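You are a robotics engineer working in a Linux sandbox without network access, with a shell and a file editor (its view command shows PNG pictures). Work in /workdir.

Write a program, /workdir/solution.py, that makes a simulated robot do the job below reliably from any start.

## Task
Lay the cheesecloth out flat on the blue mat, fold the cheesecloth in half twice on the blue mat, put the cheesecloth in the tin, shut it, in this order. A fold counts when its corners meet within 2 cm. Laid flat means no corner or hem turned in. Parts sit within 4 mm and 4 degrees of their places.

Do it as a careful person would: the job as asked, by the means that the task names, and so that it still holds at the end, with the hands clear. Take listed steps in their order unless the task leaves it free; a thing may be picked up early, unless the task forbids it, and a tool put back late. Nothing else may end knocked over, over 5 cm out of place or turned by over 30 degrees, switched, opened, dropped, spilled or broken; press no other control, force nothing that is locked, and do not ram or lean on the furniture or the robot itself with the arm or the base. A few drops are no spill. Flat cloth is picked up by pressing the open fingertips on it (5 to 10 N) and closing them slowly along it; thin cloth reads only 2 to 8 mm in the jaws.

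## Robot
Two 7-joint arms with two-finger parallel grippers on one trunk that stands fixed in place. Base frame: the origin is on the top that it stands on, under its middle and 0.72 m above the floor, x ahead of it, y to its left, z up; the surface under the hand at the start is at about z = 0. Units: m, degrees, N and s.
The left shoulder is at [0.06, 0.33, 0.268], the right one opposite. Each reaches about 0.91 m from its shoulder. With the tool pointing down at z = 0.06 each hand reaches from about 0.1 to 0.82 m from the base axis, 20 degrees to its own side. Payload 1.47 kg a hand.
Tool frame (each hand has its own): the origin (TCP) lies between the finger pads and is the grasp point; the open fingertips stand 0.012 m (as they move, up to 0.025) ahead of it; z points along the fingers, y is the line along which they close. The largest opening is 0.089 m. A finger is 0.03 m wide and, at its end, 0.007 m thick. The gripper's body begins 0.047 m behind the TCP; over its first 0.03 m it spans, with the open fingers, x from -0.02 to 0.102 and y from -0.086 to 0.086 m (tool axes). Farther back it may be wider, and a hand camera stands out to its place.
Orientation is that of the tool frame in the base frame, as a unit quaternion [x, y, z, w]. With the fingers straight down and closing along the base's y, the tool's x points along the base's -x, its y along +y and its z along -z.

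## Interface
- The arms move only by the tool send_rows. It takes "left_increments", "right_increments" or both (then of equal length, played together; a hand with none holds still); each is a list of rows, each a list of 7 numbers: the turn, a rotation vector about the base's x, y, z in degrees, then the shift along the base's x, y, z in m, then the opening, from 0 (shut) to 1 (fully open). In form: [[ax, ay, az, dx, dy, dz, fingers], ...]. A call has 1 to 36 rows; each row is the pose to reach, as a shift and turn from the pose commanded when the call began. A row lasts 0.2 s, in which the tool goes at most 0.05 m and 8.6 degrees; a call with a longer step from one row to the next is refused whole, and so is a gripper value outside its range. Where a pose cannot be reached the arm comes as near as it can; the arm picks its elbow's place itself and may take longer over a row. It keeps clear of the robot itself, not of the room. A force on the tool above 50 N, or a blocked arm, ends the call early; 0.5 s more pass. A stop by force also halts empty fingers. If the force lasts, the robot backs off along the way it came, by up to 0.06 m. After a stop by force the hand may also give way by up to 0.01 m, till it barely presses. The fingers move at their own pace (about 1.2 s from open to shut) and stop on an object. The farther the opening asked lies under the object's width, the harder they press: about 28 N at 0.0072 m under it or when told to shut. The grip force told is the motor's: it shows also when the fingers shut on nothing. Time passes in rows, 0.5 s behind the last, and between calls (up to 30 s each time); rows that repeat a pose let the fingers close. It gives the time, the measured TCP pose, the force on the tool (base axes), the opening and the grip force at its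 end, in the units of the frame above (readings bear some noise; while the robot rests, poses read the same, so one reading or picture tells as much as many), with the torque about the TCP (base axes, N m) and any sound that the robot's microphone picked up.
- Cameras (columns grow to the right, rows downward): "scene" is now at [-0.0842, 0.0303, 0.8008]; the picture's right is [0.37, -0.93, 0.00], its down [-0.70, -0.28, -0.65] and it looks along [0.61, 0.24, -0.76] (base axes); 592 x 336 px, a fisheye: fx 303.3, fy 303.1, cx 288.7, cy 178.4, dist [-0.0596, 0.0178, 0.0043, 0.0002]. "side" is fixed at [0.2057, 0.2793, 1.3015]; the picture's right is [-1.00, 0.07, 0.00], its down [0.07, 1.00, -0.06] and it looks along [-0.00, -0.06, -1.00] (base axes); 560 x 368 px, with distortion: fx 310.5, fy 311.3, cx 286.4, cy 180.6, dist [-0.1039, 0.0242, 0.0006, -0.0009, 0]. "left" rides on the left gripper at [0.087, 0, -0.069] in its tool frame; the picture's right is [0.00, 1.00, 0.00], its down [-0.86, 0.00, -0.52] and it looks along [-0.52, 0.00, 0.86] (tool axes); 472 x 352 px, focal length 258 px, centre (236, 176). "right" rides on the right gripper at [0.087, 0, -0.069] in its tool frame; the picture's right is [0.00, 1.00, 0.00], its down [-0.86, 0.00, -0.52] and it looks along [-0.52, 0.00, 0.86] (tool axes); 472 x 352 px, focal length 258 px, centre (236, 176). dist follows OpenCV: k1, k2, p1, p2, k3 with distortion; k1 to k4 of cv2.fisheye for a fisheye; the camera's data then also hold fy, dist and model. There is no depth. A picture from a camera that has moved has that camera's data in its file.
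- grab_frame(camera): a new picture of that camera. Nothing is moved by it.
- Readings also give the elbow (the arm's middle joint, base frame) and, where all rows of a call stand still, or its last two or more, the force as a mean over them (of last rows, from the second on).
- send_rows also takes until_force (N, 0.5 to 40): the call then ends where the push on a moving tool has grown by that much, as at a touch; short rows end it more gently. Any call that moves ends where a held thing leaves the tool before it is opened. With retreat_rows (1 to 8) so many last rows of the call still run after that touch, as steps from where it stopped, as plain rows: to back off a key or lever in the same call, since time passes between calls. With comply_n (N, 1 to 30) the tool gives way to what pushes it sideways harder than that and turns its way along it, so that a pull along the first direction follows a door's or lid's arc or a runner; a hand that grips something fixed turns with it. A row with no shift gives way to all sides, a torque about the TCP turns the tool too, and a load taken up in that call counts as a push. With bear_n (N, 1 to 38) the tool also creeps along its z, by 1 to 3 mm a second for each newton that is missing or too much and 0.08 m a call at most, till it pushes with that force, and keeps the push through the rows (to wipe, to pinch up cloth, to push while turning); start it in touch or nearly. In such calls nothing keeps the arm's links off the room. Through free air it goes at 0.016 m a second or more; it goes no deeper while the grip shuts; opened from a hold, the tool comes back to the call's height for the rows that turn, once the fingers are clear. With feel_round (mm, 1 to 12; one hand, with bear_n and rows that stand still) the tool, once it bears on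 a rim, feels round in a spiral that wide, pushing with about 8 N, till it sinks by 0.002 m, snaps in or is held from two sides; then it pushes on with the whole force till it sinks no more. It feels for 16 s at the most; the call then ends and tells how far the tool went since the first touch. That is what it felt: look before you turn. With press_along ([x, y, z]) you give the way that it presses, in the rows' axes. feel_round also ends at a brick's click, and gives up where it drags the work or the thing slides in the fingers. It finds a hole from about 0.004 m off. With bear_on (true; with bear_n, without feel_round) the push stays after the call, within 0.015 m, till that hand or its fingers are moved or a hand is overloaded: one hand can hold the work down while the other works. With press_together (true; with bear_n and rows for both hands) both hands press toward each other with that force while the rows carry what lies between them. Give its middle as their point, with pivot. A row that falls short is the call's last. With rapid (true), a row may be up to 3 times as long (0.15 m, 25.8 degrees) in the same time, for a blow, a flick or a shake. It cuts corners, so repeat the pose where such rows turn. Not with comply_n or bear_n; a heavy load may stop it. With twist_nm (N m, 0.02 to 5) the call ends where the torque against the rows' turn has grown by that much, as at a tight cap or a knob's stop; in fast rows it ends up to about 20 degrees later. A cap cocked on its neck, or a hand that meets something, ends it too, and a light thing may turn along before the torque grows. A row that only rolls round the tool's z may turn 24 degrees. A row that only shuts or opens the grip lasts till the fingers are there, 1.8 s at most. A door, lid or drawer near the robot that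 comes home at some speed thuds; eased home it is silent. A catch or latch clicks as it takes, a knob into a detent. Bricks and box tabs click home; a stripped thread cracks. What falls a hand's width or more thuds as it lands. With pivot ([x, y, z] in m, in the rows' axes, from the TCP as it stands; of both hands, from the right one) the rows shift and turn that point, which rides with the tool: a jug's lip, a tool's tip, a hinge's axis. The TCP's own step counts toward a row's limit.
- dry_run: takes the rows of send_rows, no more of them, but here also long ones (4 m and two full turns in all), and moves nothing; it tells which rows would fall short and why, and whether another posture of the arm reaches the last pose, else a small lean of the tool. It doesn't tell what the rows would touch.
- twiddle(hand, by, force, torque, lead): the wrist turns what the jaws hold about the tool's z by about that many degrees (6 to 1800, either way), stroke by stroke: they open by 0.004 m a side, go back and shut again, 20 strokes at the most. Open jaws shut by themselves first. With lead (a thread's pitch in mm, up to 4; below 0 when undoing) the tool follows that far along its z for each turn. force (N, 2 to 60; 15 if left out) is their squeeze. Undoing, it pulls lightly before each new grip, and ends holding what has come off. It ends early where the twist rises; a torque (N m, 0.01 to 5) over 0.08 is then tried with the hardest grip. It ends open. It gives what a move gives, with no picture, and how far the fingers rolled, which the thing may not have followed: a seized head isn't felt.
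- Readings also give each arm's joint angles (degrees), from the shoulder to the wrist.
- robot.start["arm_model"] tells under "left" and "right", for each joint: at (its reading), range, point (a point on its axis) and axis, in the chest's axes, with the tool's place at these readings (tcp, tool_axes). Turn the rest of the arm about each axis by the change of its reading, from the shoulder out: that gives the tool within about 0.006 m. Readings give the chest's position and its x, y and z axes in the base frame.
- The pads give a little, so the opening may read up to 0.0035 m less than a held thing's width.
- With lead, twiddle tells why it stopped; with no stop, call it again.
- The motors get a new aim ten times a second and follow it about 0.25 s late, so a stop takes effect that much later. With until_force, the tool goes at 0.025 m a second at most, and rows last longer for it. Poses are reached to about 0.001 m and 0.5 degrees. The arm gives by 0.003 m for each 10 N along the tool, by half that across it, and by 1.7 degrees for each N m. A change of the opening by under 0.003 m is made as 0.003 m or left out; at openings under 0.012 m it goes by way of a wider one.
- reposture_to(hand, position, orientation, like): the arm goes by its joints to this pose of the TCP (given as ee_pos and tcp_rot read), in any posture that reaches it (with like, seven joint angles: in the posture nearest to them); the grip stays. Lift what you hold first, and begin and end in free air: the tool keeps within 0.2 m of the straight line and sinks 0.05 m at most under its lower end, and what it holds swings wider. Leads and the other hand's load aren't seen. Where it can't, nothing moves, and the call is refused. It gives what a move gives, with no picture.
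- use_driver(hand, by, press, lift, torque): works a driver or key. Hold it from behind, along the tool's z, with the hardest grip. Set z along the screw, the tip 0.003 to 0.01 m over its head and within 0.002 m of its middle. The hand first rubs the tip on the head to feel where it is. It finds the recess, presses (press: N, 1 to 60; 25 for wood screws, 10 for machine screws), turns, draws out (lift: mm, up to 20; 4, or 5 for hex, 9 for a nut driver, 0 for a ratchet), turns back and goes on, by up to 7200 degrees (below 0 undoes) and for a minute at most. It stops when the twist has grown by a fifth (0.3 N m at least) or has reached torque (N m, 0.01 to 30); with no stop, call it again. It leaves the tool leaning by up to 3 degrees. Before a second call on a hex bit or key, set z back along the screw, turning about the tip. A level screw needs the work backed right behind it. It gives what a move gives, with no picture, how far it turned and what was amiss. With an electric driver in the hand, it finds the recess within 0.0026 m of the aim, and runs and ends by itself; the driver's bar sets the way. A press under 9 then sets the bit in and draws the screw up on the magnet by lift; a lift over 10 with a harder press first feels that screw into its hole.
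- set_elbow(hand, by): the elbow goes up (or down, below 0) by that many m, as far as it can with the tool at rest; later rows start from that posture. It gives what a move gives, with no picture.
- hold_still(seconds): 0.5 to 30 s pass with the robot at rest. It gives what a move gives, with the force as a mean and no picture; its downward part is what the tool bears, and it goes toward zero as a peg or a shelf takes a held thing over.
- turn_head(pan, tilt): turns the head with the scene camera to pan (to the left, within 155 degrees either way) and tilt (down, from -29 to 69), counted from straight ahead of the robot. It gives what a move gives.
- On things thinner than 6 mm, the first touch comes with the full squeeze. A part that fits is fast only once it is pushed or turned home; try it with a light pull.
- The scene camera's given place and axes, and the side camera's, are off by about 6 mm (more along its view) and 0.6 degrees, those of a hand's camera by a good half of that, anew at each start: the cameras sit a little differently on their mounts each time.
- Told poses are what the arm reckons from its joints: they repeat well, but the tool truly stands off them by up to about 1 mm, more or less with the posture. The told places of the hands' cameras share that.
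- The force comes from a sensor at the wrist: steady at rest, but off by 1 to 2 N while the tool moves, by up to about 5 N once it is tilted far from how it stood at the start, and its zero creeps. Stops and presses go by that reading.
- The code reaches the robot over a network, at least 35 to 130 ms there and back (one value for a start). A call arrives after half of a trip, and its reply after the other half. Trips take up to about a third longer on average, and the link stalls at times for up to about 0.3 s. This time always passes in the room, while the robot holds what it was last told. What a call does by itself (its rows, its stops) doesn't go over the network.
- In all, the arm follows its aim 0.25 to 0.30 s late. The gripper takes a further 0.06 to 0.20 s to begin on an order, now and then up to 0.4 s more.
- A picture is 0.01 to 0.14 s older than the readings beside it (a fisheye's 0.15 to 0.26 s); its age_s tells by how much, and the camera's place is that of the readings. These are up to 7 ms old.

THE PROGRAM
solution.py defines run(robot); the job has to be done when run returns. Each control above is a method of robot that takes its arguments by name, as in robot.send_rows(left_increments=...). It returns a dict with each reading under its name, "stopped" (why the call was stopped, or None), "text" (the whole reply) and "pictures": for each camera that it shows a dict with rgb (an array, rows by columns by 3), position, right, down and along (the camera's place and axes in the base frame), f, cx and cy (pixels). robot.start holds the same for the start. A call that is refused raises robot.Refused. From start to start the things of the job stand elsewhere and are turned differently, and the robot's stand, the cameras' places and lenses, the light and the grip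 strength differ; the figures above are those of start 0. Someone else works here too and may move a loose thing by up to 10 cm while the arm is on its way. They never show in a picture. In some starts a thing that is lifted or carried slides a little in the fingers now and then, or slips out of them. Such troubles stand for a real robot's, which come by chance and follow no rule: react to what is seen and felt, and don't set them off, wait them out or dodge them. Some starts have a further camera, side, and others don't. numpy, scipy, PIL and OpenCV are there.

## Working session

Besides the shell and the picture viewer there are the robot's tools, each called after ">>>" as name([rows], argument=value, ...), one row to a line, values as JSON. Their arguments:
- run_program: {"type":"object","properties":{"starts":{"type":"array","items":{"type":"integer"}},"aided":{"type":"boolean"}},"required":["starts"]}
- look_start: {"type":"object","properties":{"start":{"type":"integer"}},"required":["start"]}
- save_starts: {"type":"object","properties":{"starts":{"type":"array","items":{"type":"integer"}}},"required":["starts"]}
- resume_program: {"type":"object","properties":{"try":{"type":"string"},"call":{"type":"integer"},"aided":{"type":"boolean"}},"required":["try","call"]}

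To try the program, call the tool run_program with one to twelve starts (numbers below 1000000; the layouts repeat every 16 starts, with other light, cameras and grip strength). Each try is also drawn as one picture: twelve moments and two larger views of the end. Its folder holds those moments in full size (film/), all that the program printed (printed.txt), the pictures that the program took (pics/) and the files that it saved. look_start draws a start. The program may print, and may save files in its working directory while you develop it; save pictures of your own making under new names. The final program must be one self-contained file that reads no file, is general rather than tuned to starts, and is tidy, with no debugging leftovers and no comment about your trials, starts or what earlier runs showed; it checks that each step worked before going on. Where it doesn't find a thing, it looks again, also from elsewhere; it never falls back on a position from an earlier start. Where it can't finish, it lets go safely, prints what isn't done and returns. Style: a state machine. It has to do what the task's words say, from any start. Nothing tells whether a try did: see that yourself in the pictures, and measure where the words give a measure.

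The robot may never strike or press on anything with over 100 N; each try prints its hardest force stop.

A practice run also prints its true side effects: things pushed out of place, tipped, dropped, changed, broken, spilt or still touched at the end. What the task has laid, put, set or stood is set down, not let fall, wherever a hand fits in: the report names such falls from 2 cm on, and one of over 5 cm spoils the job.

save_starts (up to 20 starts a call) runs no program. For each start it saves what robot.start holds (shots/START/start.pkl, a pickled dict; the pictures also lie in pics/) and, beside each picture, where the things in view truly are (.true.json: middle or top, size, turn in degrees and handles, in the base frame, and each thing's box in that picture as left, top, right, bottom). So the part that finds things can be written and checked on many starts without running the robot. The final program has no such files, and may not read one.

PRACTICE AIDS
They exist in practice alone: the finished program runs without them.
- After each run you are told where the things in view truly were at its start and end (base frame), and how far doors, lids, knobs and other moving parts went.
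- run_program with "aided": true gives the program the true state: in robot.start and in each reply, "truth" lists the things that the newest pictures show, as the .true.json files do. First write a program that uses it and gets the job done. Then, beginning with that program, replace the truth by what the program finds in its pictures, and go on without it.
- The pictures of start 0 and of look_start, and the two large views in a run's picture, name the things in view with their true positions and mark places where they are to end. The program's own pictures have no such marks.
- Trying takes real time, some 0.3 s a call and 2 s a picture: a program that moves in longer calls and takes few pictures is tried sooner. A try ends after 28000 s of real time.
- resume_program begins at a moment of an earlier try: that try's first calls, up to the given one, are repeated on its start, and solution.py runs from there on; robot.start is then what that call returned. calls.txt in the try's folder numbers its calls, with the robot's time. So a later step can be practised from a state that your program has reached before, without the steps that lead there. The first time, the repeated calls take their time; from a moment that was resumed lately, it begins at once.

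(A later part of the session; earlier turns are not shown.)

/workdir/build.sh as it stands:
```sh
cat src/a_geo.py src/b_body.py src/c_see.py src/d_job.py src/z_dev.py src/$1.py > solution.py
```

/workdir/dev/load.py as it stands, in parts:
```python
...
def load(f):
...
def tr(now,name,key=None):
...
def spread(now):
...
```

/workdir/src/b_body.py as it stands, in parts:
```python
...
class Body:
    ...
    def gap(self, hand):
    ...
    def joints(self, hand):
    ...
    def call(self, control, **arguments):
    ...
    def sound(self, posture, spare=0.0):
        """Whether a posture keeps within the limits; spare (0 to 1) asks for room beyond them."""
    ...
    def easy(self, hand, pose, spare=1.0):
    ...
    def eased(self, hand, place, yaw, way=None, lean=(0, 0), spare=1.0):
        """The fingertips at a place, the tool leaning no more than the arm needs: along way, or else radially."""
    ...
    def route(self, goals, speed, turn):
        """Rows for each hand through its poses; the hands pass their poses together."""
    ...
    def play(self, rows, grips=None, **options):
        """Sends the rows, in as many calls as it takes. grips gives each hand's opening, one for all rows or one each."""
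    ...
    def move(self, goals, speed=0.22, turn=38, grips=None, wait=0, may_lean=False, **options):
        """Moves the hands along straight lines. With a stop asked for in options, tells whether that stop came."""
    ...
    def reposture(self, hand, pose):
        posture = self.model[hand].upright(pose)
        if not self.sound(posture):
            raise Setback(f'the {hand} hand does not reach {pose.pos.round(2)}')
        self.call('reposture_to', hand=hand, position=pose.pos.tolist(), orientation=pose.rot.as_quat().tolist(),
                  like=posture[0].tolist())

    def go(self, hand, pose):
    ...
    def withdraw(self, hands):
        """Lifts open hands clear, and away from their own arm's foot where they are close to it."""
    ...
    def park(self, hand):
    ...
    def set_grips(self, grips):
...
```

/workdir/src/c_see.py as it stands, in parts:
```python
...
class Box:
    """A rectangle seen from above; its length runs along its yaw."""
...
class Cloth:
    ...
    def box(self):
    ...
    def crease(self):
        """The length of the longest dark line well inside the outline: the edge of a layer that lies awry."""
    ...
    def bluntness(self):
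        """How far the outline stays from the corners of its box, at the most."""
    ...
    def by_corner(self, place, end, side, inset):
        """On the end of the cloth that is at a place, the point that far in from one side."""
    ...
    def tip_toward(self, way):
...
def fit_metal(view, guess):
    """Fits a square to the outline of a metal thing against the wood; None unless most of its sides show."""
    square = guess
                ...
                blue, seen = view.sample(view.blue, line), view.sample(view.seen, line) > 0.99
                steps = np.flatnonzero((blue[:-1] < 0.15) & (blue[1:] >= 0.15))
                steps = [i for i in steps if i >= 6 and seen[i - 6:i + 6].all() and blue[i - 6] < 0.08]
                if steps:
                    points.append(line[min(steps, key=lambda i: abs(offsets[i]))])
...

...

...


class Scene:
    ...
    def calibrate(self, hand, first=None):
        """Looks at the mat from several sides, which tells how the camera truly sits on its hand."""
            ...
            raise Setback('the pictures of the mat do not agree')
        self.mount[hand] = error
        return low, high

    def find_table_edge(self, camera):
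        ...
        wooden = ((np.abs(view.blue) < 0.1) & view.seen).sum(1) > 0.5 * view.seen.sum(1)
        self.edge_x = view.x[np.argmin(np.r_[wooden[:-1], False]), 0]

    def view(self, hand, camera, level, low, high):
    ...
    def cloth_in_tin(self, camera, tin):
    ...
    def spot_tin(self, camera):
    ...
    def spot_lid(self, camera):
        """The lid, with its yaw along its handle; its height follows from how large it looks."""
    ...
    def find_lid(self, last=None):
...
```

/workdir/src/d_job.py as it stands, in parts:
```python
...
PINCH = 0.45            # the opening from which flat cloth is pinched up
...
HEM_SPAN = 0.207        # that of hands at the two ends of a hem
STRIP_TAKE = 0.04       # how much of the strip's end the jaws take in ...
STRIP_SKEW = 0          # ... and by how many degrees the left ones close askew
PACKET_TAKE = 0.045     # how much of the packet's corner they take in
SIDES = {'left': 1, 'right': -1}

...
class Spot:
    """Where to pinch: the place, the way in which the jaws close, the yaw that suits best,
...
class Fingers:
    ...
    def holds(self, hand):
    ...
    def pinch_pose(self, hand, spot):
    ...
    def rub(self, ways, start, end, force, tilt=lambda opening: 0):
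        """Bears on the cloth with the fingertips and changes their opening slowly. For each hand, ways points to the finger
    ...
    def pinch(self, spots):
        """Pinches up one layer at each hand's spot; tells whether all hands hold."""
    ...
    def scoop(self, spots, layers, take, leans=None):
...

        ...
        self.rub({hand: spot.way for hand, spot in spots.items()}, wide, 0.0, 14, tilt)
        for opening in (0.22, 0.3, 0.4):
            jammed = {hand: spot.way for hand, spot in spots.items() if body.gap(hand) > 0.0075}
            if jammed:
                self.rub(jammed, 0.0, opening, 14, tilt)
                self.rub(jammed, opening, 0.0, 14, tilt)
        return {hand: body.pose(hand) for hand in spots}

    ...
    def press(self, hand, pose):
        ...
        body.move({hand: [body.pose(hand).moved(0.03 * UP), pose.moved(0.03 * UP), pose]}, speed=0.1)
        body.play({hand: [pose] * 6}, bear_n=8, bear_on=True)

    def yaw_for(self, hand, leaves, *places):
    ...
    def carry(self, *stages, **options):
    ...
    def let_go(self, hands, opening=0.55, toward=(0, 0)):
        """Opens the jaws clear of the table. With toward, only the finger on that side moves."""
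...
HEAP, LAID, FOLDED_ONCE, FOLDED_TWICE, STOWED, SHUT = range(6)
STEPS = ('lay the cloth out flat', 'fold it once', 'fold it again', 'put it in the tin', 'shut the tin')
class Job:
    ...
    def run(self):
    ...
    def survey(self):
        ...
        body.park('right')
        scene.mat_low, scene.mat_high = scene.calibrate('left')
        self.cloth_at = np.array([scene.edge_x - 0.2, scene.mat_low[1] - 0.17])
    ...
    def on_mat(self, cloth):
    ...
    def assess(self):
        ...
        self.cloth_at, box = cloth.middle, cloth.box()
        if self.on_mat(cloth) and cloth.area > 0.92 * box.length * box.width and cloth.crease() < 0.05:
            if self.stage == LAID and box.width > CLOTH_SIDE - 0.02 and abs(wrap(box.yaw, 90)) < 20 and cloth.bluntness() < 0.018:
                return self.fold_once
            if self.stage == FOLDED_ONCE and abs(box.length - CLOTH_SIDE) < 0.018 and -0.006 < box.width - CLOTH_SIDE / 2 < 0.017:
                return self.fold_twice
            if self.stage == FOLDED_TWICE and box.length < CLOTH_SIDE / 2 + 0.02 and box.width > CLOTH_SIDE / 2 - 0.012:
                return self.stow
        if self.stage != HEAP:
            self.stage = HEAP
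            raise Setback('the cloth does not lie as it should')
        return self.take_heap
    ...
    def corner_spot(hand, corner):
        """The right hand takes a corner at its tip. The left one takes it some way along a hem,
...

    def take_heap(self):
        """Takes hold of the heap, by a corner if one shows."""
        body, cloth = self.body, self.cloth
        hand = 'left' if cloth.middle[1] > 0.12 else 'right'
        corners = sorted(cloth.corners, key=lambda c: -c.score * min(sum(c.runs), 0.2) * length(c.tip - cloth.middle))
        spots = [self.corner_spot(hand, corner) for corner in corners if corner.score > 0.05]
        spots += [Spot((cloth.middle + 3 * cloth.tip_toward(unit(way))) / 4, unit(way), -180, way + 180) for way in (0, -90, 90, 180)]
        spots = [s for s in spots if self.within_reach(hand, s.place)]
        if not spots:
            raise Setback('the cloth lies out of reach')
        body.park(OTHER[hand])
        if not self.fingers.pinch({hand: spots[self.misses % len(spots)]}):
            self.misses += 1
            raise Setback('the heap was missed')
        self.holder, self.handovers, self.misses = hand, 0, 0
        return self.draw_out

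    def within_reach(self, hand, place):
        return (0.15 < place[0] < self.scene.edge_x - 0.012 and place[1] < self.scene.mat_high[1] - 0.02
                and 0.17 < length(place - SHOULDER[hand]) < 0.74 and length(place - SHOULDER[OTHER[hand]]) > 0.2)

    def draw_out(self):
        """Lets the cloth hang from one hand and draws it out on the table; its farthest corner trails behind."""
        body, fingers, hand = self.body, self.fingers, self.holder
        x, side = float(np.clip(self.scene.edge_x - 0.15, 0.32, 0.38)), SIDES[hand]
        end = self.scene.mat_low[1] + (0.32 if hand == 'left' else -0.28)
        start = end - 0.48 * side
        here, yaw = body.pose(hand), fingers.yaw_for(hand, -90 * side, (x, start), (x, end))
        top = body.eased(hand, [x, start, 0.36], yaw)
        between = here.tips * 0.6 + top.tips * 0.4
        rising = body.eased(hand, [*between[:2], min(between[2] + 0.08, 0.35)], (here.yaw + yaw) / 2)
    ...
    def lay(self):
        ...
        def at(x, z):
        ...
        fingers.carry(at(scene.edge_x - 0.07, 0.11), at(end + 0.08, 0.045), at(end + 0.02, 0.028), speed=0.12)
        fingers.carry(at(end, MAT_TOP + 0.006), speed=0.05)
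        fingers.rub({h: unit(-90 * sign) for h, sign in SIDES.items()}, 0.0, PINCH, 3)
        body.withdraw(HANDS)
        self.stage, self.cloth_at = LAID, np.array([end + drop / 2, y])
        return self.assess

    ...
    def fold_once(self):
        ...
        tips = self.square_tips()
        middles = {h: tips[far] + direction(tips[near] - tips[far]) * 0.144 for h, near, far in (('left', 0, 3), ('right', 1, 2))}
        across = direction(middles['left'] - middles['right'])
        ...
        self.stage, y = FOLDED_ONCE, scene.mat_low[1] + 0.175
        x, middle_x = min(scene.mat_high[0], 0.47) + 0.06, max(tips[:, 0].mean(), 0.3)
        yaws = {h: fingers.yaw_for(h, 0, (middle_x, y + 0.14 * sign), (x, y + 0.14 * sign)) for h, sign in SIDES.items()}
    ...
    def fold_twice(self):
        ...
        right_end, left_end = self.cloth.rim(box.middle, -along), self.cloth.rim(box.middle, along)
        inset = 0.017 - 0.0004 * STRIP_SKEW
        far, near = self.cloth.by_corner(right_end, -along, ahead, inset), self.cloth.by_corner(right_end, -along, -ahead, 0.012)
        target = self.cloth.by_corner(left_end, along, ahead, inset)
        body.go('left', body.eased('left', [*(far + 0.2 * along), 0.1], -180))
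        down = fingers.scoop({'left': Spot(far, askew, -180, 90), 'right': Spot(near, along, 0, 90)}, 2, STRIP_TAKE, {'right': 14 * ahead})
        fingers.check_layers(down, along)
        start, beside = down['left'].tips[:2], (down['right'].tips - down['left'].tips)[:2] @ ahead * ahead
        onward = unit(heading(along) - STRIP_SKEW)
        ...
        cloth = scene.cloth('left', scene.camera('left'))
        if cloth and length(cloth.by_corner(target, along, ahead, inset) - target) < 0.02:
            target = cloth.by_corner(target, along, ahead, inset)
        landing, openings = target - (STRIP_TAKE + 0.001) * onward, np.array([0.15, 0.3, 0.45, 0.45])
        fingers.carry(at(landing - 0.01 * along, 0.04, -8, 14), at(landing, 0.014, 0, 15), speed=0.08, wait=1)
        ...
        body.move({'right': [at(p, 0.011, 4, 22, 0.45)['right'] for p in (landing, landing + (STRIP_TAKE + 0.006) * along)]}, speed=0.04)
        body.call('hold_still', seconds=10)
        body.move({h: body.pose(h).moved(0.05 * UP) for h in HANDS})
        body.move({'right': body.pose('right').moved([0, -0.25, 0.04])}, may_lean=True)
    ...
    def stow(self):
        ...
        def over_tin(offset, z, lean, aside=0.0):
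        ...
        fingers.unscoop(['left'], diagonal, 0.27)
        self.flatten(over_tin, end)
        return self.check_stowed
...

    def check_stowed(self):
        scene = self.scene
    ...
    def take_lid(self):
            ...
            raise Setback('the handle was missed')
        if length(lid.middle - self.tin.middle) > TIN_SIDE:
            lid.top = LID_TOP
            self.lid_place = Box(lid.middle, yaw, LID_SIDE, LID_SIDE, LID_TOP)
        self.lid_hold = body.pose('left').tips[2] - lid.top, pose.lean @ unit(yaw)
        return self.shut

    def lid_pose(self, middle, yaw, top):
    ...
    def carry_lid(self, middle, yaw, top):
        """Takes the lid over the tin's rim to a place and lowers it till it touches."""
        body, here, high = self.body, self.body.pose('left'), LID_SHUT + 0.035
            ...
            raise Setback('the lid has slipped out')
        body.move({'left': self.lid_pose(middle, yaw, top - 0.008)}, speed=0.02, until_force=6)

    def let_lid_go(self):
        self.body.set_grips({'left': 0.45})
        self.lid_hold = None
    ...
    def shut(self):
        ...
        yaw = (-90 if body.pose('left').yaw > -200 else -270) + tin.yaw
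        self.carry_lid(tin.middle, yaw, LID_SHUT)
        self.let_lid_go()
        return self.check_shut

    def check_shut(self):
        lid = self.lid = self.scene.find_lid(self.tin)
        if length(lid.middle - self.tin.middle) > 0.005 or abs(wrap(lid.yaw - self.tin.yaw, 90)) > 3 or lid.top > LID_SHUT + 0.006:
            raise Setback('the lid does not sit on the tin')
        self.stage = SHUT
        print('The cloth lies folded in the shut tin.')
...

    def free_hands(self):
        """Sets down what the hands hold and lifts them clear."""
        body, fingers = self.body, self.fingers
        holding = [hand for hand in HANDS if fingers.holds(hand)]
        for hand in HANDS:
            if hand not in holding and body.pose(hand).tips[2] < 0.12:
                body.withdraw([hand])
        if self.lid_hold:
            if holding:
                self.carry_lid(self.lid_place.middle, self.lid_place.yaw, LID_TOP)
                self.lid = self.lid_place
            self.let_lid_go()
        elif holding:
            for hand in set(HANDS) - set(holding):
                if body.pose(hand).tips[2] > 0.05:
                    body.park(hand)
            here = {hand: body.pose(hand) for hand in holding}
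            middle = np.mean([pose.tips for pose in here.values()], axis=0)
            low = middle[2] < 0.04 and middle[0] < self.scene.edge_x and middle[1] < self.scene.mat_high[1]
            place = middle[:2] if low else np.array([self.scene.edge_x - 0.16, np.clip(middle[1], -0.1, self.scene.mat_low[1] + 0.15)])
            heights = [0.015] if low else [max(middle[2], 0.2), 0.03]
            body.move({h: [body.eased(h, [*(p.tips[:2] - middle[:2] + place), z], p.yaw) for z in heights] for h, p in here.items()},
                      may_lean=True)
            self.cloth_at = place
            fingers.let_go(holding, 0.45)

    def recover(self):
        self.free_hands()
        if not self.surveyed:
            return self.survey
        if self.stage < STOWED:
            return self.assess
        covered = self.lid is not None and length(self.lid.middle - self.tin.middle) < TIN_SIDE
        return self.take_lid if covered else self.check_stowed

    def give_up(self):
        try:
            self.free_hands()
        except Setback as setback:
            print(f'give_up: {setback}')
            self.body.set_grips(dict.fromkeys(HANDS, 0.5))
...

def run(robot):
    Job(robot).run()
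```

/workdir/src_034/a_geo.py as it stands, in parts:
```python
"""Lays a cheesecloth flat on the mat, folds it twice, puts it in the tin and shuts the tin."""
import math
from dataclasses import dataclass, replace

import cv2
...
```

```bash
cd /workdir; for n in 164 167 170 173 165 168 174; do echo == $n; grep -E "room" runs/035_start$n/log.txt | tail -9 | tr '\n' ' '; echo; grep -E "(carry|check_layers)<fold_twice" runs/035_start$n/moves.txt | sed -E 's/J\[[^]]*\]//g' | cut -c1-250; done; cd dev; python3 mont.py /tmp/m1.png 3 1.0 $(ls ../runs/035_start173/p*fold_twice*.pkl ../runs/035_start170/p*fold_twice*.pkl ../runs/035_start164/p*fold_twice*.pkl)
```

```text
== 164
     room 0.043 
177.1 +1.5 send_rows move<check_layers<fold_twice | l [0.4396 0.1585 0.0517] -160 [-3.  9.] g3.6  F[0.5, 0.5, 0.4] | r [0.3361 0.1602 0.0579] 0 [14. 10.] g4.3  F[-0.1, 0.3, -0.1]
177.1 +0.0 grab_frame picture<camera<check_layers<fold_twice
179.8 +2.7 send_rows move<carry<fold_twice | l [0.4407 0.2936 0.0703] -200 [ -8. -12.] g3.6  F[-0.6, -0.1, 0.2] | r [0.3352 0.2938 0.0753] 0 [13. 12.] g4.3  F[1.2, 0.4, -0.1]
181.7 +1.9 send_rows move<carry<fold_twice | l [0.4424 0.337  0.0153] -200 [-4.  0.] g3.6  F[-1.7, -1.1, 4.6] | r [0.3357 0.3375 0.0197] 0 [13. 15.] g4.3  F[1.6, 0.9, 2.2]
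== 167
     room 0.042 
182.2 +1.7 send_rows move<check_layers<fold_twice | l [0.4329 0.1593 0.0524] -159 [-3.  9.] g3.5  F[-0.2, -0.5, 0.0] | r [0.331  0.1594 0.0566] 1 [14. 10.] g2.9  F[-0.2, 0.4, -0.1]
182.2 +0.0 grab_frame picture<camera<check_layers<fold_twice
185.0 +2.8 send_rows move<carry<fold_twice | l [0.4347 0.2947 0.0696] -199 [ -8. -11.] g3.5  F[-0.1, 0.3, -0.1] | r [0.3314 0.2918 0.0758] 1 [13. 12.] g2.9  F[0.0, -0.1, -0.1]
187.0 +2.0 send_rows move<carry<fold_twice | l [0.4319 0.3388 0.0143] -199 [-4. -0.] g3.5  F[-0.2, 0.4, 1.0] | r [0.3271 0.3383 0.0183] 1 [13. 15.] g2.9  F[0.0, 0.0, 0.3]
== 170
     room 0.042 
182.2 +1.7 send_rows move<check_layers<fold_twice | l [0.44   0.1056 0.0516] -160 [-4.  9.] g4.4  F[-0.2, -0.4, 0.3] | r [0.3352 0.1046 0.0586] 0 [14. 10.] g4.4  F[0.3, 0.3, 0.0]
182.2 +0.0 grab_frame picture<camera<check_layers<fold_twice
185.0 +2.8 send_rows move<carry<fold_twice | l [0.4417 0.2376 0.07  ] -200 [ -8. -11.] g4.1  F[-1.5, -0.8, 0.6] | r [0.3342 0.2374 0.075 ] 0 [13. 12.] g4.4  F[1.7, 0.4, -0.1]
187.0 +2.0 send_rows move<carry<fold_twice | l [0.4426 0.2817 0.0155] -200 [-4. -0.] g4.1  F[-1.5, -1.1, 4.1] | r [0.335  0.2827 0.019 ] 0 [13. 15.] g4.4  F[0.8, 0.7, 1.0]
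== 173
     room 0.047      room 0.049      room 0.049 
190.6 +1.6 send_rows move<check_layers<fold_twice | l [0.4358 0.0549 0.0505] -160 [-3.  9.] g3.3  F[-0.5, -0.3, -0.4] | r [0.3362 0.0539 0.0578] 1 [14. 10.] g2.6  F[0.6, -0.4, -0.8]
190.6 +0.0 grab_frame picture<camera<check_layers<fold_twice
193.4 +2.8 send_rows move<carry<fold_twice | l [0.4382 0.1906 0.0696] -200 [ -8. -11.] g3.3  F[-3.0, -0.5, 0.0] | r [0.3392 0.1897 0.0752] -0 [13. 12.] g2.6  F[2.7, 0.3, -0.9]
195.5 +2.1 send_rows move<carry<fold_twice | l [0.4361 0.2331 0.0157] -200 [-4. -0.] g3.3  F[-3.9, -1.2, 2.9] | r [0.3356 0.2353 0.02  ] 0 [13. 15.] g2.6  F[3.1, -0.4, 1.1]
== 165
     room 0.042 
201.5 +1.7 send_rows move<check_layers<fold_twice | l [0.4479 0.1529 0.0522] -180 [0. 9.] g6.5  F[-0.4, -0.1, -0.3] | r [0.3372 0.1489 0.0585] 0 [14. 10.] g10.0  F[0.8, 0.0, 0.4]
201.5 +0.0 grab_frame picture<camera<check_layers<fold_twice
204.1 +2.6 send_rows move<carry<fold_twice | l [0.4475 0.2811 0.0695] -180 [ -4. -12.] g6.0  F[-1.0, 0.0, 0.0] | r [0.3367 0.2811 0.0742] 0 [13. 12.] g10.5  F[1.0, 0.2, 0.3]
206.2 +2.1 send_rows move<carry<fold_twice | l [0.4507 0.3274 0.0148] -181 [-4. -0.] g6.0  F[-1.4, 0.2, 0.8] | r [0.3388 0.3275 0.0195] 0 [13. 15.] g10.5  F[1.5, 0.3, 0.2]
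== 168
     room 0.045 
193.3 +1.7 send_rows move<check_layers<fold_twice | l [0.4407 0.1581 0.0526] -181 [ 0. 10.] g6.1  F[0.2, 0.2, 0.6] | r [0.3303 0.1546 0.0591] -0 [14. 10.] g11.2  F[0.2, -0.7, 0.0]
193.3 +0.0 grab_frame picture<camera<check_layers<fold_twice
196.0 +2.7 send_rows move<carry<fold_twice | l [0.4423 0.2863 0.0693] -181 [ -4. -12.] g5.8  F[0.9, 0.6, 0.4] | r [0.3309 0.2879 0.0752] -1 [13. 12.] g11.2  F[0.1, -0.8, 0.0]
198.0 +2.0 send_rows move<carry<fold_twice | l [0.4444 0.3347 0.0149] -181 [-4. -0.] g5.8  F[0.5, 0.9, 1.6] | r [0.3314 0.3352 0.0184] -0 [13. 15.] g11.2  F[0.2, -0.6, -0.2]
== 174
     room 0.042 
185.5 +1.6 send_rows move<check_layers<fold_twice | l [0.447  0.0573 0.0505] -180 [-0. 10.] g3.2  F[-0.5, 0.6, 0.0] | r [0.3354 0.0528 0.0586] 0 [14.  9.] g3.2  F[0.3, 0.2, 0.3]
185.5 +0.0 grab_frame picture<camera<check_layers<fold_twice
188.2 +2.7 send_rows move<carry<fold_twice | l [0.448  0.1834 0.0705] -180 [ -4. -12.] g3.2  F[-1.1, 0.7, 0.0] | r [0.3353 0.1846 0.0748] 0 [13. 12.] g3.2  F[1.0, 0.4, 0.3]
190.1 +1.9 send_rows move<carry<fold_twice | l [0.452  0.2284 0.0157] -180 [-4. -0.] g3.2  F[-1.3, 1.2, 4.2] | r [0.3391 0.2293 0.0198] -0 [13. 15.] g3.2  F[1.5, 0.5, 1.0]
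```

View /tmp/m1.png

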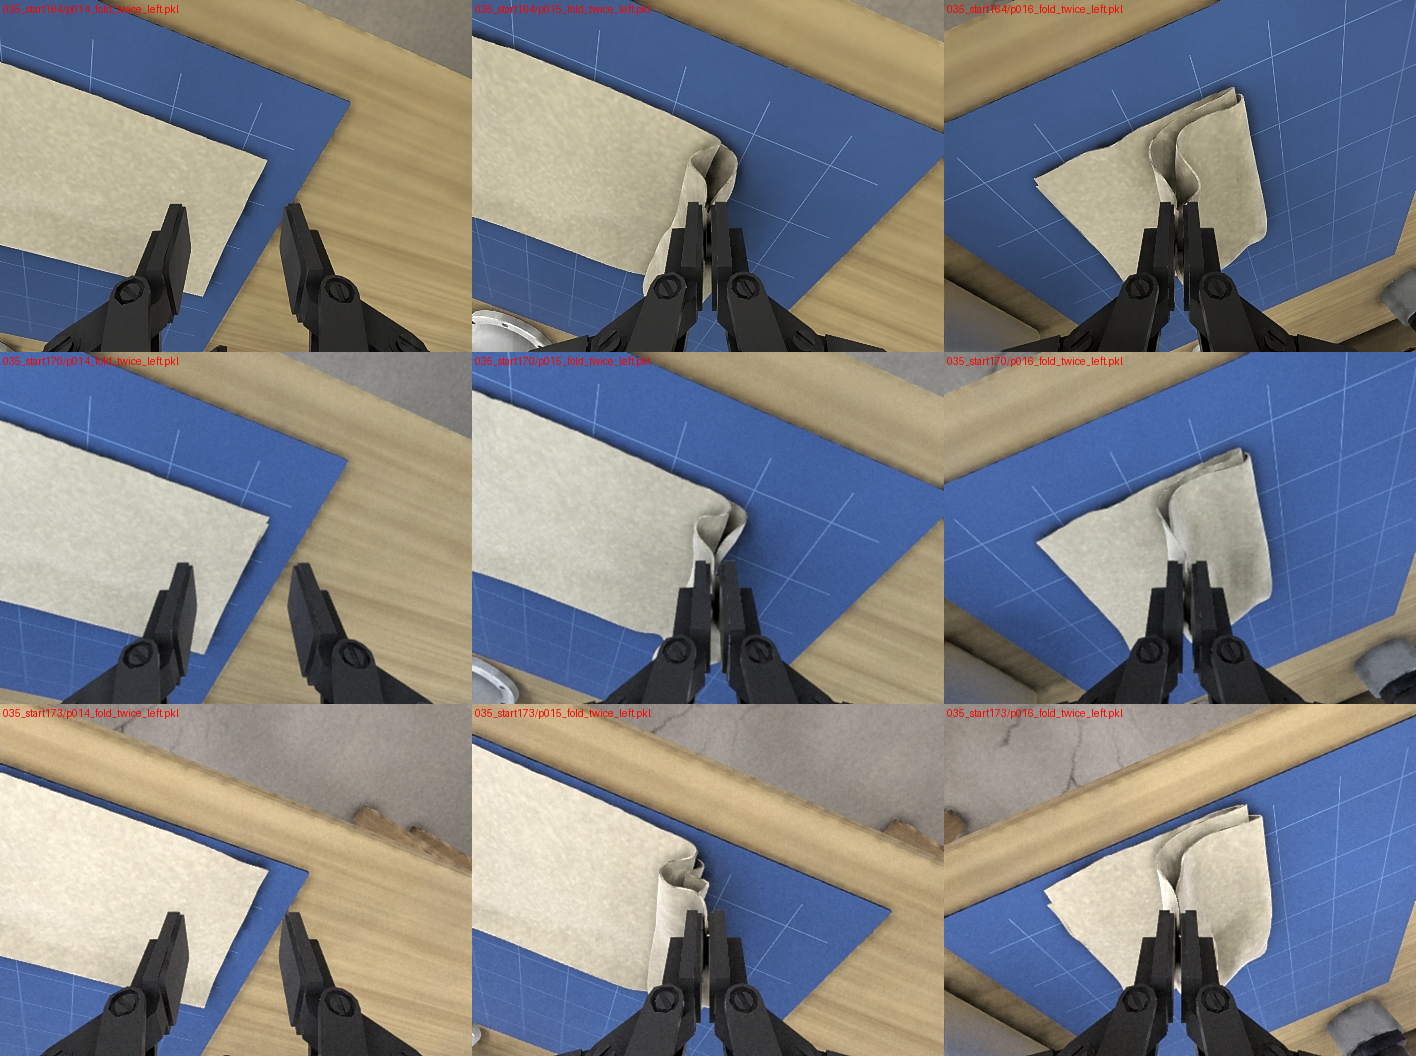

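```bash
cd /workdir; cp -r src src_036; python3 - <<'EOF'
import re
def sub(f, a, b, n=1):
    s=open(f).read(); assert s.count(a)>=1, (f,a); assert n==0 or s.count(a)==n, (f,a,s.count(a)); open(f,'w').write(s.replace(a,b))
B,C,D='src/b_body.py','src/c_see.py','src/d_job.py'
sub(B,'''        posture = self.model[hand].upright(pose)
        if not self.sound(posture):
            raise Setback(f'the {hand} hand does not reach {pose.pos.round(2)}')
        self.call('reposture_to', hand=hand, position=pose.pos.tolist(), orientation=pose.rot.as_quat().tolist(),
                  like=posture[0].tolist())
''','''        """Goes to a pose by the joints. Where the robot finds no way, the hand first moves up and ahead into the open."""
        posture = self.model[hand].upright(pose)
        if not self.sound(posture):
            raise Setback(f'the {hand} hand does not reach {pose.pos.round(2)}')
        goal = dict(hand=hand, position=pose.pos.tolist(), orientation=pose.rot.as_quat().tolist(), like=posture[0].tolist())
        try:
            self.call('reposture_to', **goal)
        except Setback:
            here = self.pose(hand)
            self.move({hand: self.eased(hand, np.maximum(here.tips, [0.33, -1, 0.22]), here.yaw)}, may_lean=True)
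            self.call('reposture_to', **goal)
''')
sub(C,'''outline of a metal thing against the wood; None''','''outline of a metal thing against the wood or the mat; None''')
sub(C,'''                steps = np.flatnonzero((blue[:-1] < 0.15) & (blue[1:] >= 0.15))
                steps = [i for i in steps if i >= 6 and seen[i - 6:i + 6].all() and blue[i - 6] < 0.08]
''','''                metal, ground = (blue > 0.15) & (blue < 0.75), (blue < 0.08) | (blue > 0.9)
                steps = np.flatnonzero(ground[:-12] & ~metal[6:-6] & metal[7:-5] & metal[12:]) + 6
                steps = [i for i in steps if seen[i - 6:i + 6].all()]
''')
sub(C,'''        self.mount[hand] = error
        return low, high
''','''        self.mount[hand], self.mat_low, self.mat_high = error, low, high
''')
sub(C,'''        self.edge_x = view.x[np.argmin(np.r_[wooden[:-1], False]), 0]
''','''        first = np.argmax(wooden)
        self.edge_x = view.x[first + np.argmin(np.r_[wooden[first:-1], False]), 0]
''')
sub(D,"        scene.mat_low, scene.mat_high = scene.calibrate('left')","        scene.calibrate('left')")
sub(D,"STRIP_SKEW = 0  ","STRIP_SKEW = 20 ")
sub(D,"PACKET_TAKE = 0.045","PACKET_TAKE = 0.048")
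sub(D,"SIDES = {","PRESS = 20              # the force that takes the curl out of an edge\nSIDES = {")
sub(D,'''        for opening in (0.22, 0.3, 0.4):
            jammed = {hand: spot.way for hand, spot in spots.items() if body.gap(hand) > 0.0075}
            if jammed:
                self.rub(jammed, 0.0, opening, 14, tilt)
                self.rub(jammed, opening, 0.0, 14, tilt)
''','''        if body.gap('left') > 0.0075:       # the edge has rolled up; room to spring back sets it free
            self.rub({'left': first.way}, 0.0, 0.22, 14, tilt)
            self.rub({'left': first.way}, 0.22, 0.0, 14, tilt)
''')
sub(D,'''        body.play({hand: [pose] * 6}, bear_n=8, bear_on=True)
''','''        body.play({hand: [pose] * 6}, bear_n=PRESS, bear_on=True)

    def smooth(self, hand, pose, way):
        """Flattens a curled corner: one fingertip pins the cloth at the pose, the other strokes out along a way and bears on the tips."""
        body = self.body
        body.move({hand: body.pose(hand).moved(0.04 * UP)})
        body.move({hand: pose.moved(0.04 * UP)}, grips={hand: 0.0}, wait=2)
        body.move({hand: pose}, speed=0.05)
        self.rub({hand: -way}, 0.0, 0.6, PRESS, lambda opening: np.interp(opening, [0.5, 0.6], [0, 6]))
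        body.withdraw([hand])
''')
sub(D,'''        if self.on_mat(cloth) and cloth.area > 0.92 * box.length * box.width and cloth.crease() < 0.05:
            if self.stage == LAID and box.width > CLOTH_SIDE - 0.02 and abs(wrap(box.yaw, 90)) < 20 and cloth.bluntness() < 0.018:
                return self.fold_once
            if self.stage == FOLDED_ONCE and abs(box.length - CLOTH_SIDE) < 0.018 and -0.006 < box.width - CLOTH_SIDE / 2 < 0.017:
                return self.fold_twice
            if self.stage == FOLDED_TWICE and box.length < CLOTH_SIDE / 2 + 0.02 and box.width > CLOTH_SIDE / 2 - 0.012:
                return self.stow
''','''        if self.on_mat(cloth) and cloth.area > 0.92 * box.length * box.width and cloth.crease() < 0.05:
            if box.width > CLOTH_SIDE - 0.02 and abs(wrap(box.yaw, 90)) < 20 and cloth.bluntness() < 0.018:
                self.stage = LAID
                return self.fold_once
            if self.stage == FOLDED_ONCE and abs(box.length - CLOTH_SIDE) < 0.018 and -0.006 < box.width - CLOTH_SIDE / 2 < 0.017:
                return self.fold_twice
            if self.stage == FOLDED_TWICE and box.length < CLOTH_SIDE / 2 + 0.02 and box.width > CLOTH_SIDE / 2 - 0.012 \\
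                    and cloth.crease() < 0.012:
                return self.stow
''')
a=open(D).read(); i=a.index('    def take_heap(self):'); j=a.index('    def draw_out(self):')
a=a[:i]+'''    def take_heap(self):
        """Takes hold of the heap, by a corner if one shows. After a miss it tries the next best spot."""
        cloth = self.cloth
        corners = sorted(cloth.corners, key=lambda c: -c.score * min(sum(c.runs), 0.2) * length(c.tip - cloth.middle))
        spots = [{hand: self.corner_spot(hand, corner) for hand in HANDS} for corner in corners if corner.score > 0.05]
        spots += [dict.fromkeys(HANDS, Spot((cloth.middle + 3 * cloth.tip_toward(unit(way))) / 4, unit(way), -180, way + 180))
                  for way in (0, -90, 90, 180)]
        options = [[(hand, spot[hand]) for hand in ('right', 'left') if self.within_reach(hand, spot[hand])] for spot in spots]
        options = [hands[0] for hands in options if hands]
        if not options:
            raise Setback('the cloth lies out of reach')
        hand, spot = options[self.misses % len(options)]
        self.misses += 1
        self.body.park(OTHER[hand])
        if not self.fingers.pinch({hand: spot}):
            raise Setback('the heap was missed')
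        self.holder, self.handovers, self.misses = hand, 0, 0
        return self.draw_out

    def within_reach(self, hand, spot):
        place = spot.place
        if not (0.15 < place[0] < self.scene.edge_x - 0.012 and place[1] < self.scene.mat_high[1] - 0.02
                and 0.22 < length(place - SHOULDER[hand]) < 0.74 and length(place - SHOULDER[OTHER[hand]]) > 0.2):
            return False
        try:
            return self.body.easy(hand, self.fingers.pinch_pose(hand, spot).moved(0.05 * UP), 0.2)
        except Setback:
            return False

'''+a[j:]
open(D,'w').write(a)
sub(D,'''        fingers.carry(at(end, MAT_TOP + 0.006), speed=0.05)
        fingers.rub({h: unit(-90 * sign) for h, sign in SIDES.items()}, 0.0, PINCH, 3)
        body.withdraw(HANDS)
        self.stage, self.cloth_at = LAID, np.array([end + drop / 2, y])
''','''        fingers.carry({h: pose.moved(0.014 * math.sin(math.radians(length(pose.lean))) * UP)
                       for h, pose in at(end, MAT_TOP + 0.006).items()}, speed=0.05)
        self.stage, self.cloth_at = LAID, np.array([end + drop / 2, y])
        fingers.rub({h: unit(-90 * sign) for h, sign in SIDES.items()}, 0.0, PINCH, 3)
        body.withdraw(HANDS)
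''')
sub(D,"tips[far]) * 0.144","tips[far]) * FOLD_AT")
sub(D,"STRIP_TAKE = 0.04 ","FOLD_AT = 0.141         # from the far hem to the first fold; the near half slips ahead as it is laid\nSTRIP_TAKE = 0.04 ")
sub(D,"min(scene.mat_high[0], 0.47) + 0.06,","min(scene.mat_high[0], 0.47) + 0.05,")
sub(D,'''        inset = 0.017 - 0.0004 * STRIP_SKEW
        far, near = self.cloth.by_corner(right_end, -along, ahead, inset), self.cloth.by_corner(right_end, -along, -ahead, 0.012)
        target = self.cloth.by_corner(left_end, along, ahead, inset)
''','''        far, near = (self.cloth.by_corner(right_end, -along, side, 0.012) for side in (ahead, -ahead))
        target = self.cloth.by_corner(left_end, along, ahead, 0.009)
''')
sub(D,"(down['right'].tips - down['left'].tips)[:2] @ ahead * ahead","((down['right'].tips - down['left'].tips)[:2] @ ahead + 0.006) * ahead")
sub(D,'''        if cloth and length(cloth.by_corner(target, along, ahead, inset) - target) < 0.02:
            target = cloth.by_corner(target, along, ahead, inset)
''','''        seen = cloth.by_corner(target, along, ahead, 0.009) if cloth else target
        if length(seen - target) < 0.02:
            target = seen
''')
sub(D,'''        body.call('hold_still', seconds=10)
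        body.move({h: body.pose(h).moved(0.05 * UP)''','''        body.move({h: body.pose(h).moved(0.05 * UP)''')
a=open(D).read(); i=a.index('        self.flatten(over_tin, end)'); j=a.index('    def check_stowed(self):')
a=a[:i]+'''        fingers.smooth('left', over_tin(end - 0.014, 0.013, -3)['left'], diagonal)
        return self.check_stowed

'''+a[j:]
open(D,'w').write(a)
sub(D,'''        if length(lid.middle - self.tin.middle) > TIN_SIDE:
            lid.top = LID_TOP
            self.lid_place = Box(lid.middle, yaw, LID_SIDE, LID_SIDE, LID_TOP)
        self.lid_hold = body.pose('left').tips[2] - lid.top, pose.lean @ unit(yaw)
        return self.shut
''','''        self.lid_hold = body.pose('left').tips[2] - (lid.top if self.covers(lid) else LID_TOP), pose.lean @ unit(yaw)
        if self.covers(lid):
            raise Setback('the lid has to be put on anew')
        self.lid_place = replace(lid, yaw=yaw)
        return self.shut

    def covers(self, lid):
        return self.lid_place is not None and length(lid.middle - self.tin.middle) < TIN_SIDE - 0.02
''')
sub(D,'''        """Takes the lid over the tin's rim to a place and lowers it till it touches."""''','''        """Takes the lid over the tin's rim to a place and lowers it till it touches; tells whether it got as low as it should."""''')
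sub(D,'''speed=0.02, until_force=6)

''','''speed=0.02, until_force=6)
        return body.pose('left').tips[2] - self.lid_hold[0] < top + 0.005

''')
sub(D,'''        self.carry_lid(tin.middle, yaw, LID_SHUT)
        self.let_lid_go()
        return self.check_shut

    def check_shut(self):
        lid = self.lid = self.scene.find_lid(self.tin)
        if length(lid.middle - self.tin.middle) > 0.005 or abs(wrap(lid.yaw - self.tin.yaw, 90)) > 3 or lid.top > LID_SHUT + 0.006:
            raise Setback('the lid does not sit on the tin')
''','''        if not self.carry_lid(tin.middle, yaw, LID_SHUT):
            raise Setback('the lid does not go down over the rim')
        self.lid = replace(self.lid, middle=tin.middle)
        self.let_lid_go()
        return self.check_shut

    def check_shut(self):
        lid = self.lid = self.scene.find_lid(self.lid)
        if not self.covers(lid):
            return self.check_stowed
        if length(lid.middle - self.tin.middle) > 0.005 or abs(wrap(lid.yaw - self.tin.yaw, 90)) > 3 or lid.top > LID_SHUT + 0.007:
            return self.take_lid
''')
a=open(D).read(); i=a.index('    def free_hands(self):'); j=a.index('def run(robot):')
a=a[:i]+'''    def free_hands(self):
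        """Sets down what the hands hold and lifts them clear."""
        body, fingers = self.body, self.fingers
        holding = [hand for hand in HANDS if fingers.holds(hand)]
        for hand in HANDS:
            if hand not in holding and body.pose(hand).tips[2] < 0.12:
                body.withdraw([hand])
        if self.lid_hold:
            if holding:
                self.carry_lid(self.lid_place.middle, self.lid_place.yaw, LID_TOP)
                self.lid = self.lid_place
            self.let_lid_go()
        elif holding:
            for hand in set(HANDS) - set(holding):
                if body.pose(hand).tips[2] > 0.05:
                    body.park(hand)
            here = {hand: body.pose(hand) for hand in holding}
            middle = np.mean([pose.tips for pose in here.values()], axis=0)
            low = middle[2] < 0.04 and middle[0] < self.scene.edge_x and middle[1] < self.scene.mat_high[1]
            place = middle[:2] if low else np.array([self.scene.edge_x - 0.16, np.clip(middle[1], -0.1, self.scene.mat_low[1] + 0.15)])
            heights = [0.015] if low else [max(middle[2], 0.2), 0.03]
            body.move({h: [body.eased(h, [*(p.tips[:2] - middle[:2] + place), z], p.yaw) for z in heights] for h, p in here.items()},
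                      may_lean=True)
            self.cloth_at = place
            fingers.let_go(holding, 0.45)

    def free_hands_plainly(self):
        """The last resort, which no limit of the arms' postures bars: over the table, down to a touch, open, and up."""
        body = self.body
        for hand in HANDS:
            if self.fingers.holds(hand):
                here = body.pose(hand)
                over = here.moved([min(0, self.scene.edge_x - 0.1 - here.tips[0]), 0, 0])
                body.play(body.route({hand: [over, over.moved((0.015 - here.tips[2]) * UP)]}, 0.1, 38), until_force=6)
                body.set_grips({hand: 0.45})
        self.lid_hold = None
        body.play(body.route({h: body.pose(h).moved(max(0, 0.15 - body.pose(h).tips[2]) * UP) for h in HANDS}, 0.15, 38))

    def clear(self):
        try:
            self.free_hands()
        except Setback as setback:
            print(f'free_hands: {setback}')
            self.free_hands_plainly()

    def recover(self):
        self.clear()
        if not self.surveyed:
            return self.survey
        return self.assess if self.stage < STOWED else self.check_shut

    def give_up(self):
        print('Not done: ' + ', '.join(STEPS[self.stage:]))
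        with suppress(Setback):
            self.clear()
        return None


'''+a[j:]
open(D,'w').write(a)
sub('src/a_geo.py','import math\n','import math\nfrom contextlib import suppress\n')
EOF
cd dev; cat > t21.py <<'EOF'
from load import *
for f in sorted(glob.glob('/workdir/runs/03[045]_*/p*_check_stowed_left.pkl')):
    s,h,cam,now=load(f); T=tr(now,'tin','centre')
    if not T: continue
    t=Box(np.array(T['centre'][:2]),0,.2,.2); c=s.cloth_in_tin(cam,t)
    r=s.spot_tin(cam)[1]
    if c is None: print(f[14:],'none'); continue
    b=c.box()
    print(f[14:],f'{b.length:.3f} {b.width:.3f} fill {c.area/b.length/b.width:.3f} crease {c.crease():.3f} blunt {c.bluntness():.3f}',round(spread(now)[-1]*1e3), r and ((r.middle-t.middle)*1e3).round(1), r and round(r.length*1e3,1))
for f in sorted(glob.glob('/workdir/runs/03[045]_*/p*_check_shut_left.pkl')+glob.glob('/workdir/runs/03[045]_*/p*_take_lid_left.pkl')):
    s,h,cam,now=load(f); T=tr(now,'tin lid')
    if not T or now['left_ee_pos'][2]<0.2: continue
    r=s.spot_lid(cam)[1]
    print(f[14:], r and ((r.middle-T['centre'][:2])*1e3).round(1), r and round(r.top*1e3), r and round(wrap(r.yaw-T['yaw'],90),1))
EOF
python3 t21.py
```

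```text
030_start142/p030_check_stowed_left.pkl 0.148 0.148 fill 0.969 crease 0.000 blunt 0.012 11 [ 0.2 -0.2] 215.2
030_start142/p031_check_stowed_left.pkl 0.148 0.148 fill 0.970 crease 0.000 blunt 0.012 11 [ 0.3 -0.2] 215.2
030_start144/p024_check_stowed_left.pkl 0.148 0.147 fill 0.968 crease 0.000 blunt 0.010 16 [0.1 0.3] 216.2
030_start144/p025_check_stowed_left.pkl 0.148 0.148 fill 0.964 crease 0.002 blunt 0.010 16 [0.3 0.5] 216.6
030_start146/p032_check_stowed_left.pkl 0.154 0.148 fill 0.960 crease 0.000 blunt 0.011 11 [-1.2 -1. ] 216.6
030_start146/p033_check_stowed_left.pkl 0.154 0.148 fill 0.959 crease 0.000 blunt 0.011 11 [-1.1 -1. ] 216.4
030_start148/p030_check_stowed_left.pkl 0.149 0.148 fill 0.970 crease 0.000 blunt 0.009 11 [-0.3  0.3] 216.6
030_start148/p031_check_stowed_left.pkl 0.149 0.148 fill 0.974 crease 0.000 blunt 0.009 11 [-0.3  0.3] 216.5
034_start150/p030_check_stowed_left.pkl 0.154 0.153 fill 0.962 crease 0.000 blunt 0.010 17 [-0.4 -0.2] 217.1
034_start150/p031_check_stowed_left.pkl 0.154 0.153 fill 0.963 crease 0.000 blunt 0.010 17 [-0.4 -0.1] 217.3
034_start151/p024_check_stowed_left.pkl 0.154 0.152 fill 0.956 crease 0.000 blunt 0.011 9 [-1.  -0.5] 215.7
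034_start151/p025_check_stowed_left.pkl 0.153 0.152 fill 0.957 crease 0.000 blunt 0.011 9 [-1.  -0.5] 215.7
034_start152/p031_check_stowed_left.pkl 0.156 0.153 fill 0.927 crease 0.009 blunt 0.014 39 [-2.2 -0.3] 215.9
034_start152/p032_check_stowed_left.pkl 0.156 0.154 fill 0.925 crease 0.000 blunt 0.014 39 [-1.9  0. ] 215.7
034_start153/p027_check_stowed_left.pkl 0.155 0.150 fill 0.957 crease 0.000 blunt 0.011 36 [ 0.5 -0.1] 215.8
034_start153/p028_check_stowed_left.pkl 0.155 0.150 fill 0.957 crease 0.000 blunt 0.010 36 [ 0.5 -0.1] 215.7
034_start154/p025_check_stowed_left.pkl 0.152 0.148 fill 0.968 crease 0.000 blunt 0.008 24 [ 0.7 -0.9] 216.5
034_start154/p026_check_stowed_left.pkl 0.151 0.148 fill 0.970 crease 0.000 blunt 0.009 24 [ 0.9 -0.8] 216.7
034_start155/p026_check_stowed_left.pkl 0.156 0.150 fill 0.950 crease 0.000 blunt 0.011 12 [-0.5 -1.2] 216.0
034_start155/p027_check_stowed_left.pkl 0.155 0.151 fill 0.949 crease 0.000 blunt 0.011 12 [-0.6 -1.3] 215.5
034_start157/p027_check_stowed_left.pkl 0.149 0.149 fill 0.966 crease 0.000 blunt 0.008 7 [ 0.4 -0.8] 215.7
034_start157/p028_check_stowed_left.pkl 0.149 0.149 fill 0.968 crease 0.000 blunt 0.008 7 [ 0.  -1.2] 215.4
034_start158/p029_check_stowed_left.pkl 0.171 0.164 fill 0.850 crease 0.129 blunt 0.033 133 [-0.  -0.6] 216.2
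034_start158/p030_check_stowed_left.pkl 0.170 0.165 fill 0.849 crease 0.128 blunt 0.033 133 [-0.6 -1.2] 215.8
034_start159/p029_check_stowed_left.pkl 0.173 0.155 fill 0.812 crease 0.130 blunt 0.027 179 [-1.1  0.2] 216.6
034_start159/p030_check_stowed_left.pkl 0.173 0.155 fill 0.811 crease 0.130 blunt 0.027 179 [-1.1  0.3] 216.8
034_start162/p031_check_stowed_left.pkl 0.152 0.150 fill 0.972 crease 0.000 blunt 0.008 12 [-0.3  0.3] 215.5
034_start162/p032_check_stowed_left.pkl 0.152 0.150 fill 0.969 crease 0.000 blunt 0.009 12 [-0.2  0.3] 215.5
034_start163/p027_check_stowed_left.pkl 0.151 0.149 fill 0.970 crease 0.000 blunt 0.007 23 [-0.1 -1. ] 215.8
034_start163/p028_check_stowed_left.pkl 0.151 0.149 fill 0.973 crease 0.000 blunt 0.006 23 [ 0.  -0.9] 215.9
035_start164/p035_check_stowed_left.pkl 0.140 0.138 fill 0.992 crease 0.000 blunt 0.006 38 [-1.2 -0. ] 216.2
035_start164/p036_check_stowed_left.pkl 0.140 0.138 fill 0.992 crease 0.000 blunt 0.007 38 [-1.1  0. ] 216.3
035_start165/p024_check_stowed_left.pkl 0.148 0.148 fill 0.975 crease 0.000 blunt 0.007 8 [-0.3 -0.8] 215.5
035_start165/p025_check_stowed_left.pkl 0.149 0.148 fill 0.975 crease 0.000 blunt 0.007 8 [-0.3 -0.9] 215.4
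035_start166/p032_check_stowed_left.pkl 0.150 0.148 fill 0.970 crease 0.000 blunt 0.008 29 [ 0.2 -0.5] 216.2
035_start166/p033_check_stowed_left.pkl 0.150 0.148 fill 0.967 crease 0.000 blunt 0.008 29 [-0.2 -0.5] 215.6
035_start166/p053_check_stowed_left.pkl none
035_start166/p054_check_stowed_left.pkl none
035_start166/p055_check_stowed_left.pkl none
035_start166/p056_check_stowed_left.pkl none
035_start166/p057_check_stowed_left.pkl none
035_start166/p058_check_stowed_left.pkl none
035_start166/p059_check_stowed_left.pkl none
035_start166/p060_check_stowed_left.pkl none
035_start166/p061_check_stowed_left.pkl none
035_start166/p062_check_stowed_left.pkl none
035_start166/p063_check_stowed_left.pkl none
035_start166/p064_check_stowed_left.pkl none
035_start167/p024_check_stowed_left.pkl 0.150 0.149 fill 0.974 crease 0.000 blunt 0.007 9 [-0.3 -0.5] 216.8
035_start167/p025_check_stowed_left.pkl 0.150 0.150 fill 0.969 crease 0.000 blunt 0.007 9 [-0.3 -0.5] 216.6
035_start168/p023_check_stowed_left.pkl 0.142 0.141 fill 0.984 crease 0.000 blunt 0.009 23 [0.2 0.6] 215.8
035_start168/p024_check_stowed_left.pkl 0.142 0.141 fill 0.983 crease 0.000 blunt 0.009 23 [0.3 0.6] 215.9
035_start170/p023_check_stowed_left.pkl 0.151 0.150 fill 0.968 crease 0.000 blunt 0.007 8 [-0.8 -2.4] 216.5
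035_start170/p024_check_stowed_left.pkl 0.151 0.150 fill 0.971 crease 0.000 blunt 0.007 8 [-0.8 -2.4] 216.5
035_start174/p027_check_stowed_left.pkl 0.152 0.149 fill 0.971 crease 0.000 blunt 0.008 9 [-0.2 -0.1] 216.7
035_start174/p028_check_stowed_left.pkl 0.152 0.150 fill 0.971 crease 0.000 blunt 0.008 9 [-0.2 -0. ] 216.6
030_start142/p032_take_lid_left.pkl [ 0.5 -0.3] 17 0.3
030_start142/p034_check_shut_left.pkl [1.  0.8] 55 -0.2
030_start146/p034_take_lid_left.pkl [ 0.3 -0.2] 20 0.2
030_start146/p035_take_lid_left.pkl [-0.2 -0.7] 20 0.1
030_start146/p037_check_shut_left.pkl [-1.7 -0.1] 57 0.1
030_start148/p032_take_lid_left.pkl [1.8 1.5] 17 -0.4
030_start148/p033_take_lid_left.pkl [0.2 1.1] 19 -0.4
030_start148/p035_check_shut_left.pkl [-0.2 -0.6] 57 0.2
035_start164/p037_take_lid_left.pkl [0.9 0.6] 17 -0.5
035_start164/p038_take_lid_left.pkl [-0.2  0.2] 18 -0.5
035_start164/p040_check_shut_left.pkl [-1.4  0.4] 56 0.0
035_start165/p026_take_lid_left.pkl [ 0.  -0.9] 18 -0.3
035_start165/p027_take_lid_left.pkl [ 0.1 -1.1] 17 -0.4
035_start165/p029_check_shut_left.pkl [ 0.5 -0.2] 56 0.1
035_start166/p034_take_lid_left.pkl [0.5 0.4] 19 -0.2
035_start166/p035_take_lid_left.pkl [ 0.6 -0.8] 19 -0.2
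035_start166/p037_check_shut_left.pkl None None None
035_start166/p038_check_shut_left.pkl [ 2.5 -1.3] 61 -0.0
035_start166/p039_check_shut_left.pkl [ 2.5 -1.3] 61 -0.0
035_start166/p040_check_shut_left.pkl None None None
035_start166/p041_check_shut_left.pkl [ 4.4 -2.5] 64 0.0
035_start166/p042_check_shut_left.pkl [ 1.9 -0.6] 60 0.0
035_start166/p043_check_shut_left.pkl None None None
035_start166/p044_check_shut_left.pkl [ 1.1 -0.2] 58 -0.1
035_start166/p045_check_shut_left.pkl None None None
035_start166/p046_check_shut_left.pkl [ 2.5 -1.5] 62 -0.1
035_start166/p047_check_shut_left.pkl [1.  2.7] 57 -0.1
035_start166/p048_check_shut_left.pkl [ 3.8 -3.8] 65 -0.1
035_start166/p049_check_shut_left.pkl [ 2.1 -0.9] 60 -0.1
035_start166/p050_check_shut_left.pkl None None None
035_start166/p051_check_shut_left.pkl [ 0.7 -0.1] 58 0.0
035_start166/p052_check_shut_left.pkl [ 2.3 -2.2] 64 -0.1
035_start167/p026_take_lid_left.pkl [0.5 1. ] 20 0.2
035_start167/p027_take_lid_left.pkl [ 0.3 -0.9] 21 0.3
035_start167/p029_check_shut_left.pkl [ 0.1 -0.3] 57 0.0
035_start168/p025_take_lid_left.pkl [1.3 1.1] 17 0.1
035_start168/p026_take_lid_left.pkl [0.9 0.8] 18 0.1
035_start168/p028_check_shut_left.pkl [0.5 0.4] 56 0.1
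035_start170/p025_take_lid_left.pkl [ 0.6 -2. ] 20 -0.2
035_start170/p026_take_lid_left.pkl [ 1.5 -2.9] 20 -0.0
035_start170/p028_check_shut_left.pkl [-0.3 -2.8] 57 -0.1
035_start174/p029_take_lid_left.pkl [ 0.7 -0.2] 21 0.3
035_start174/p031_check_shut_left.pkl [0.1 0. ] 57 -0.1
```

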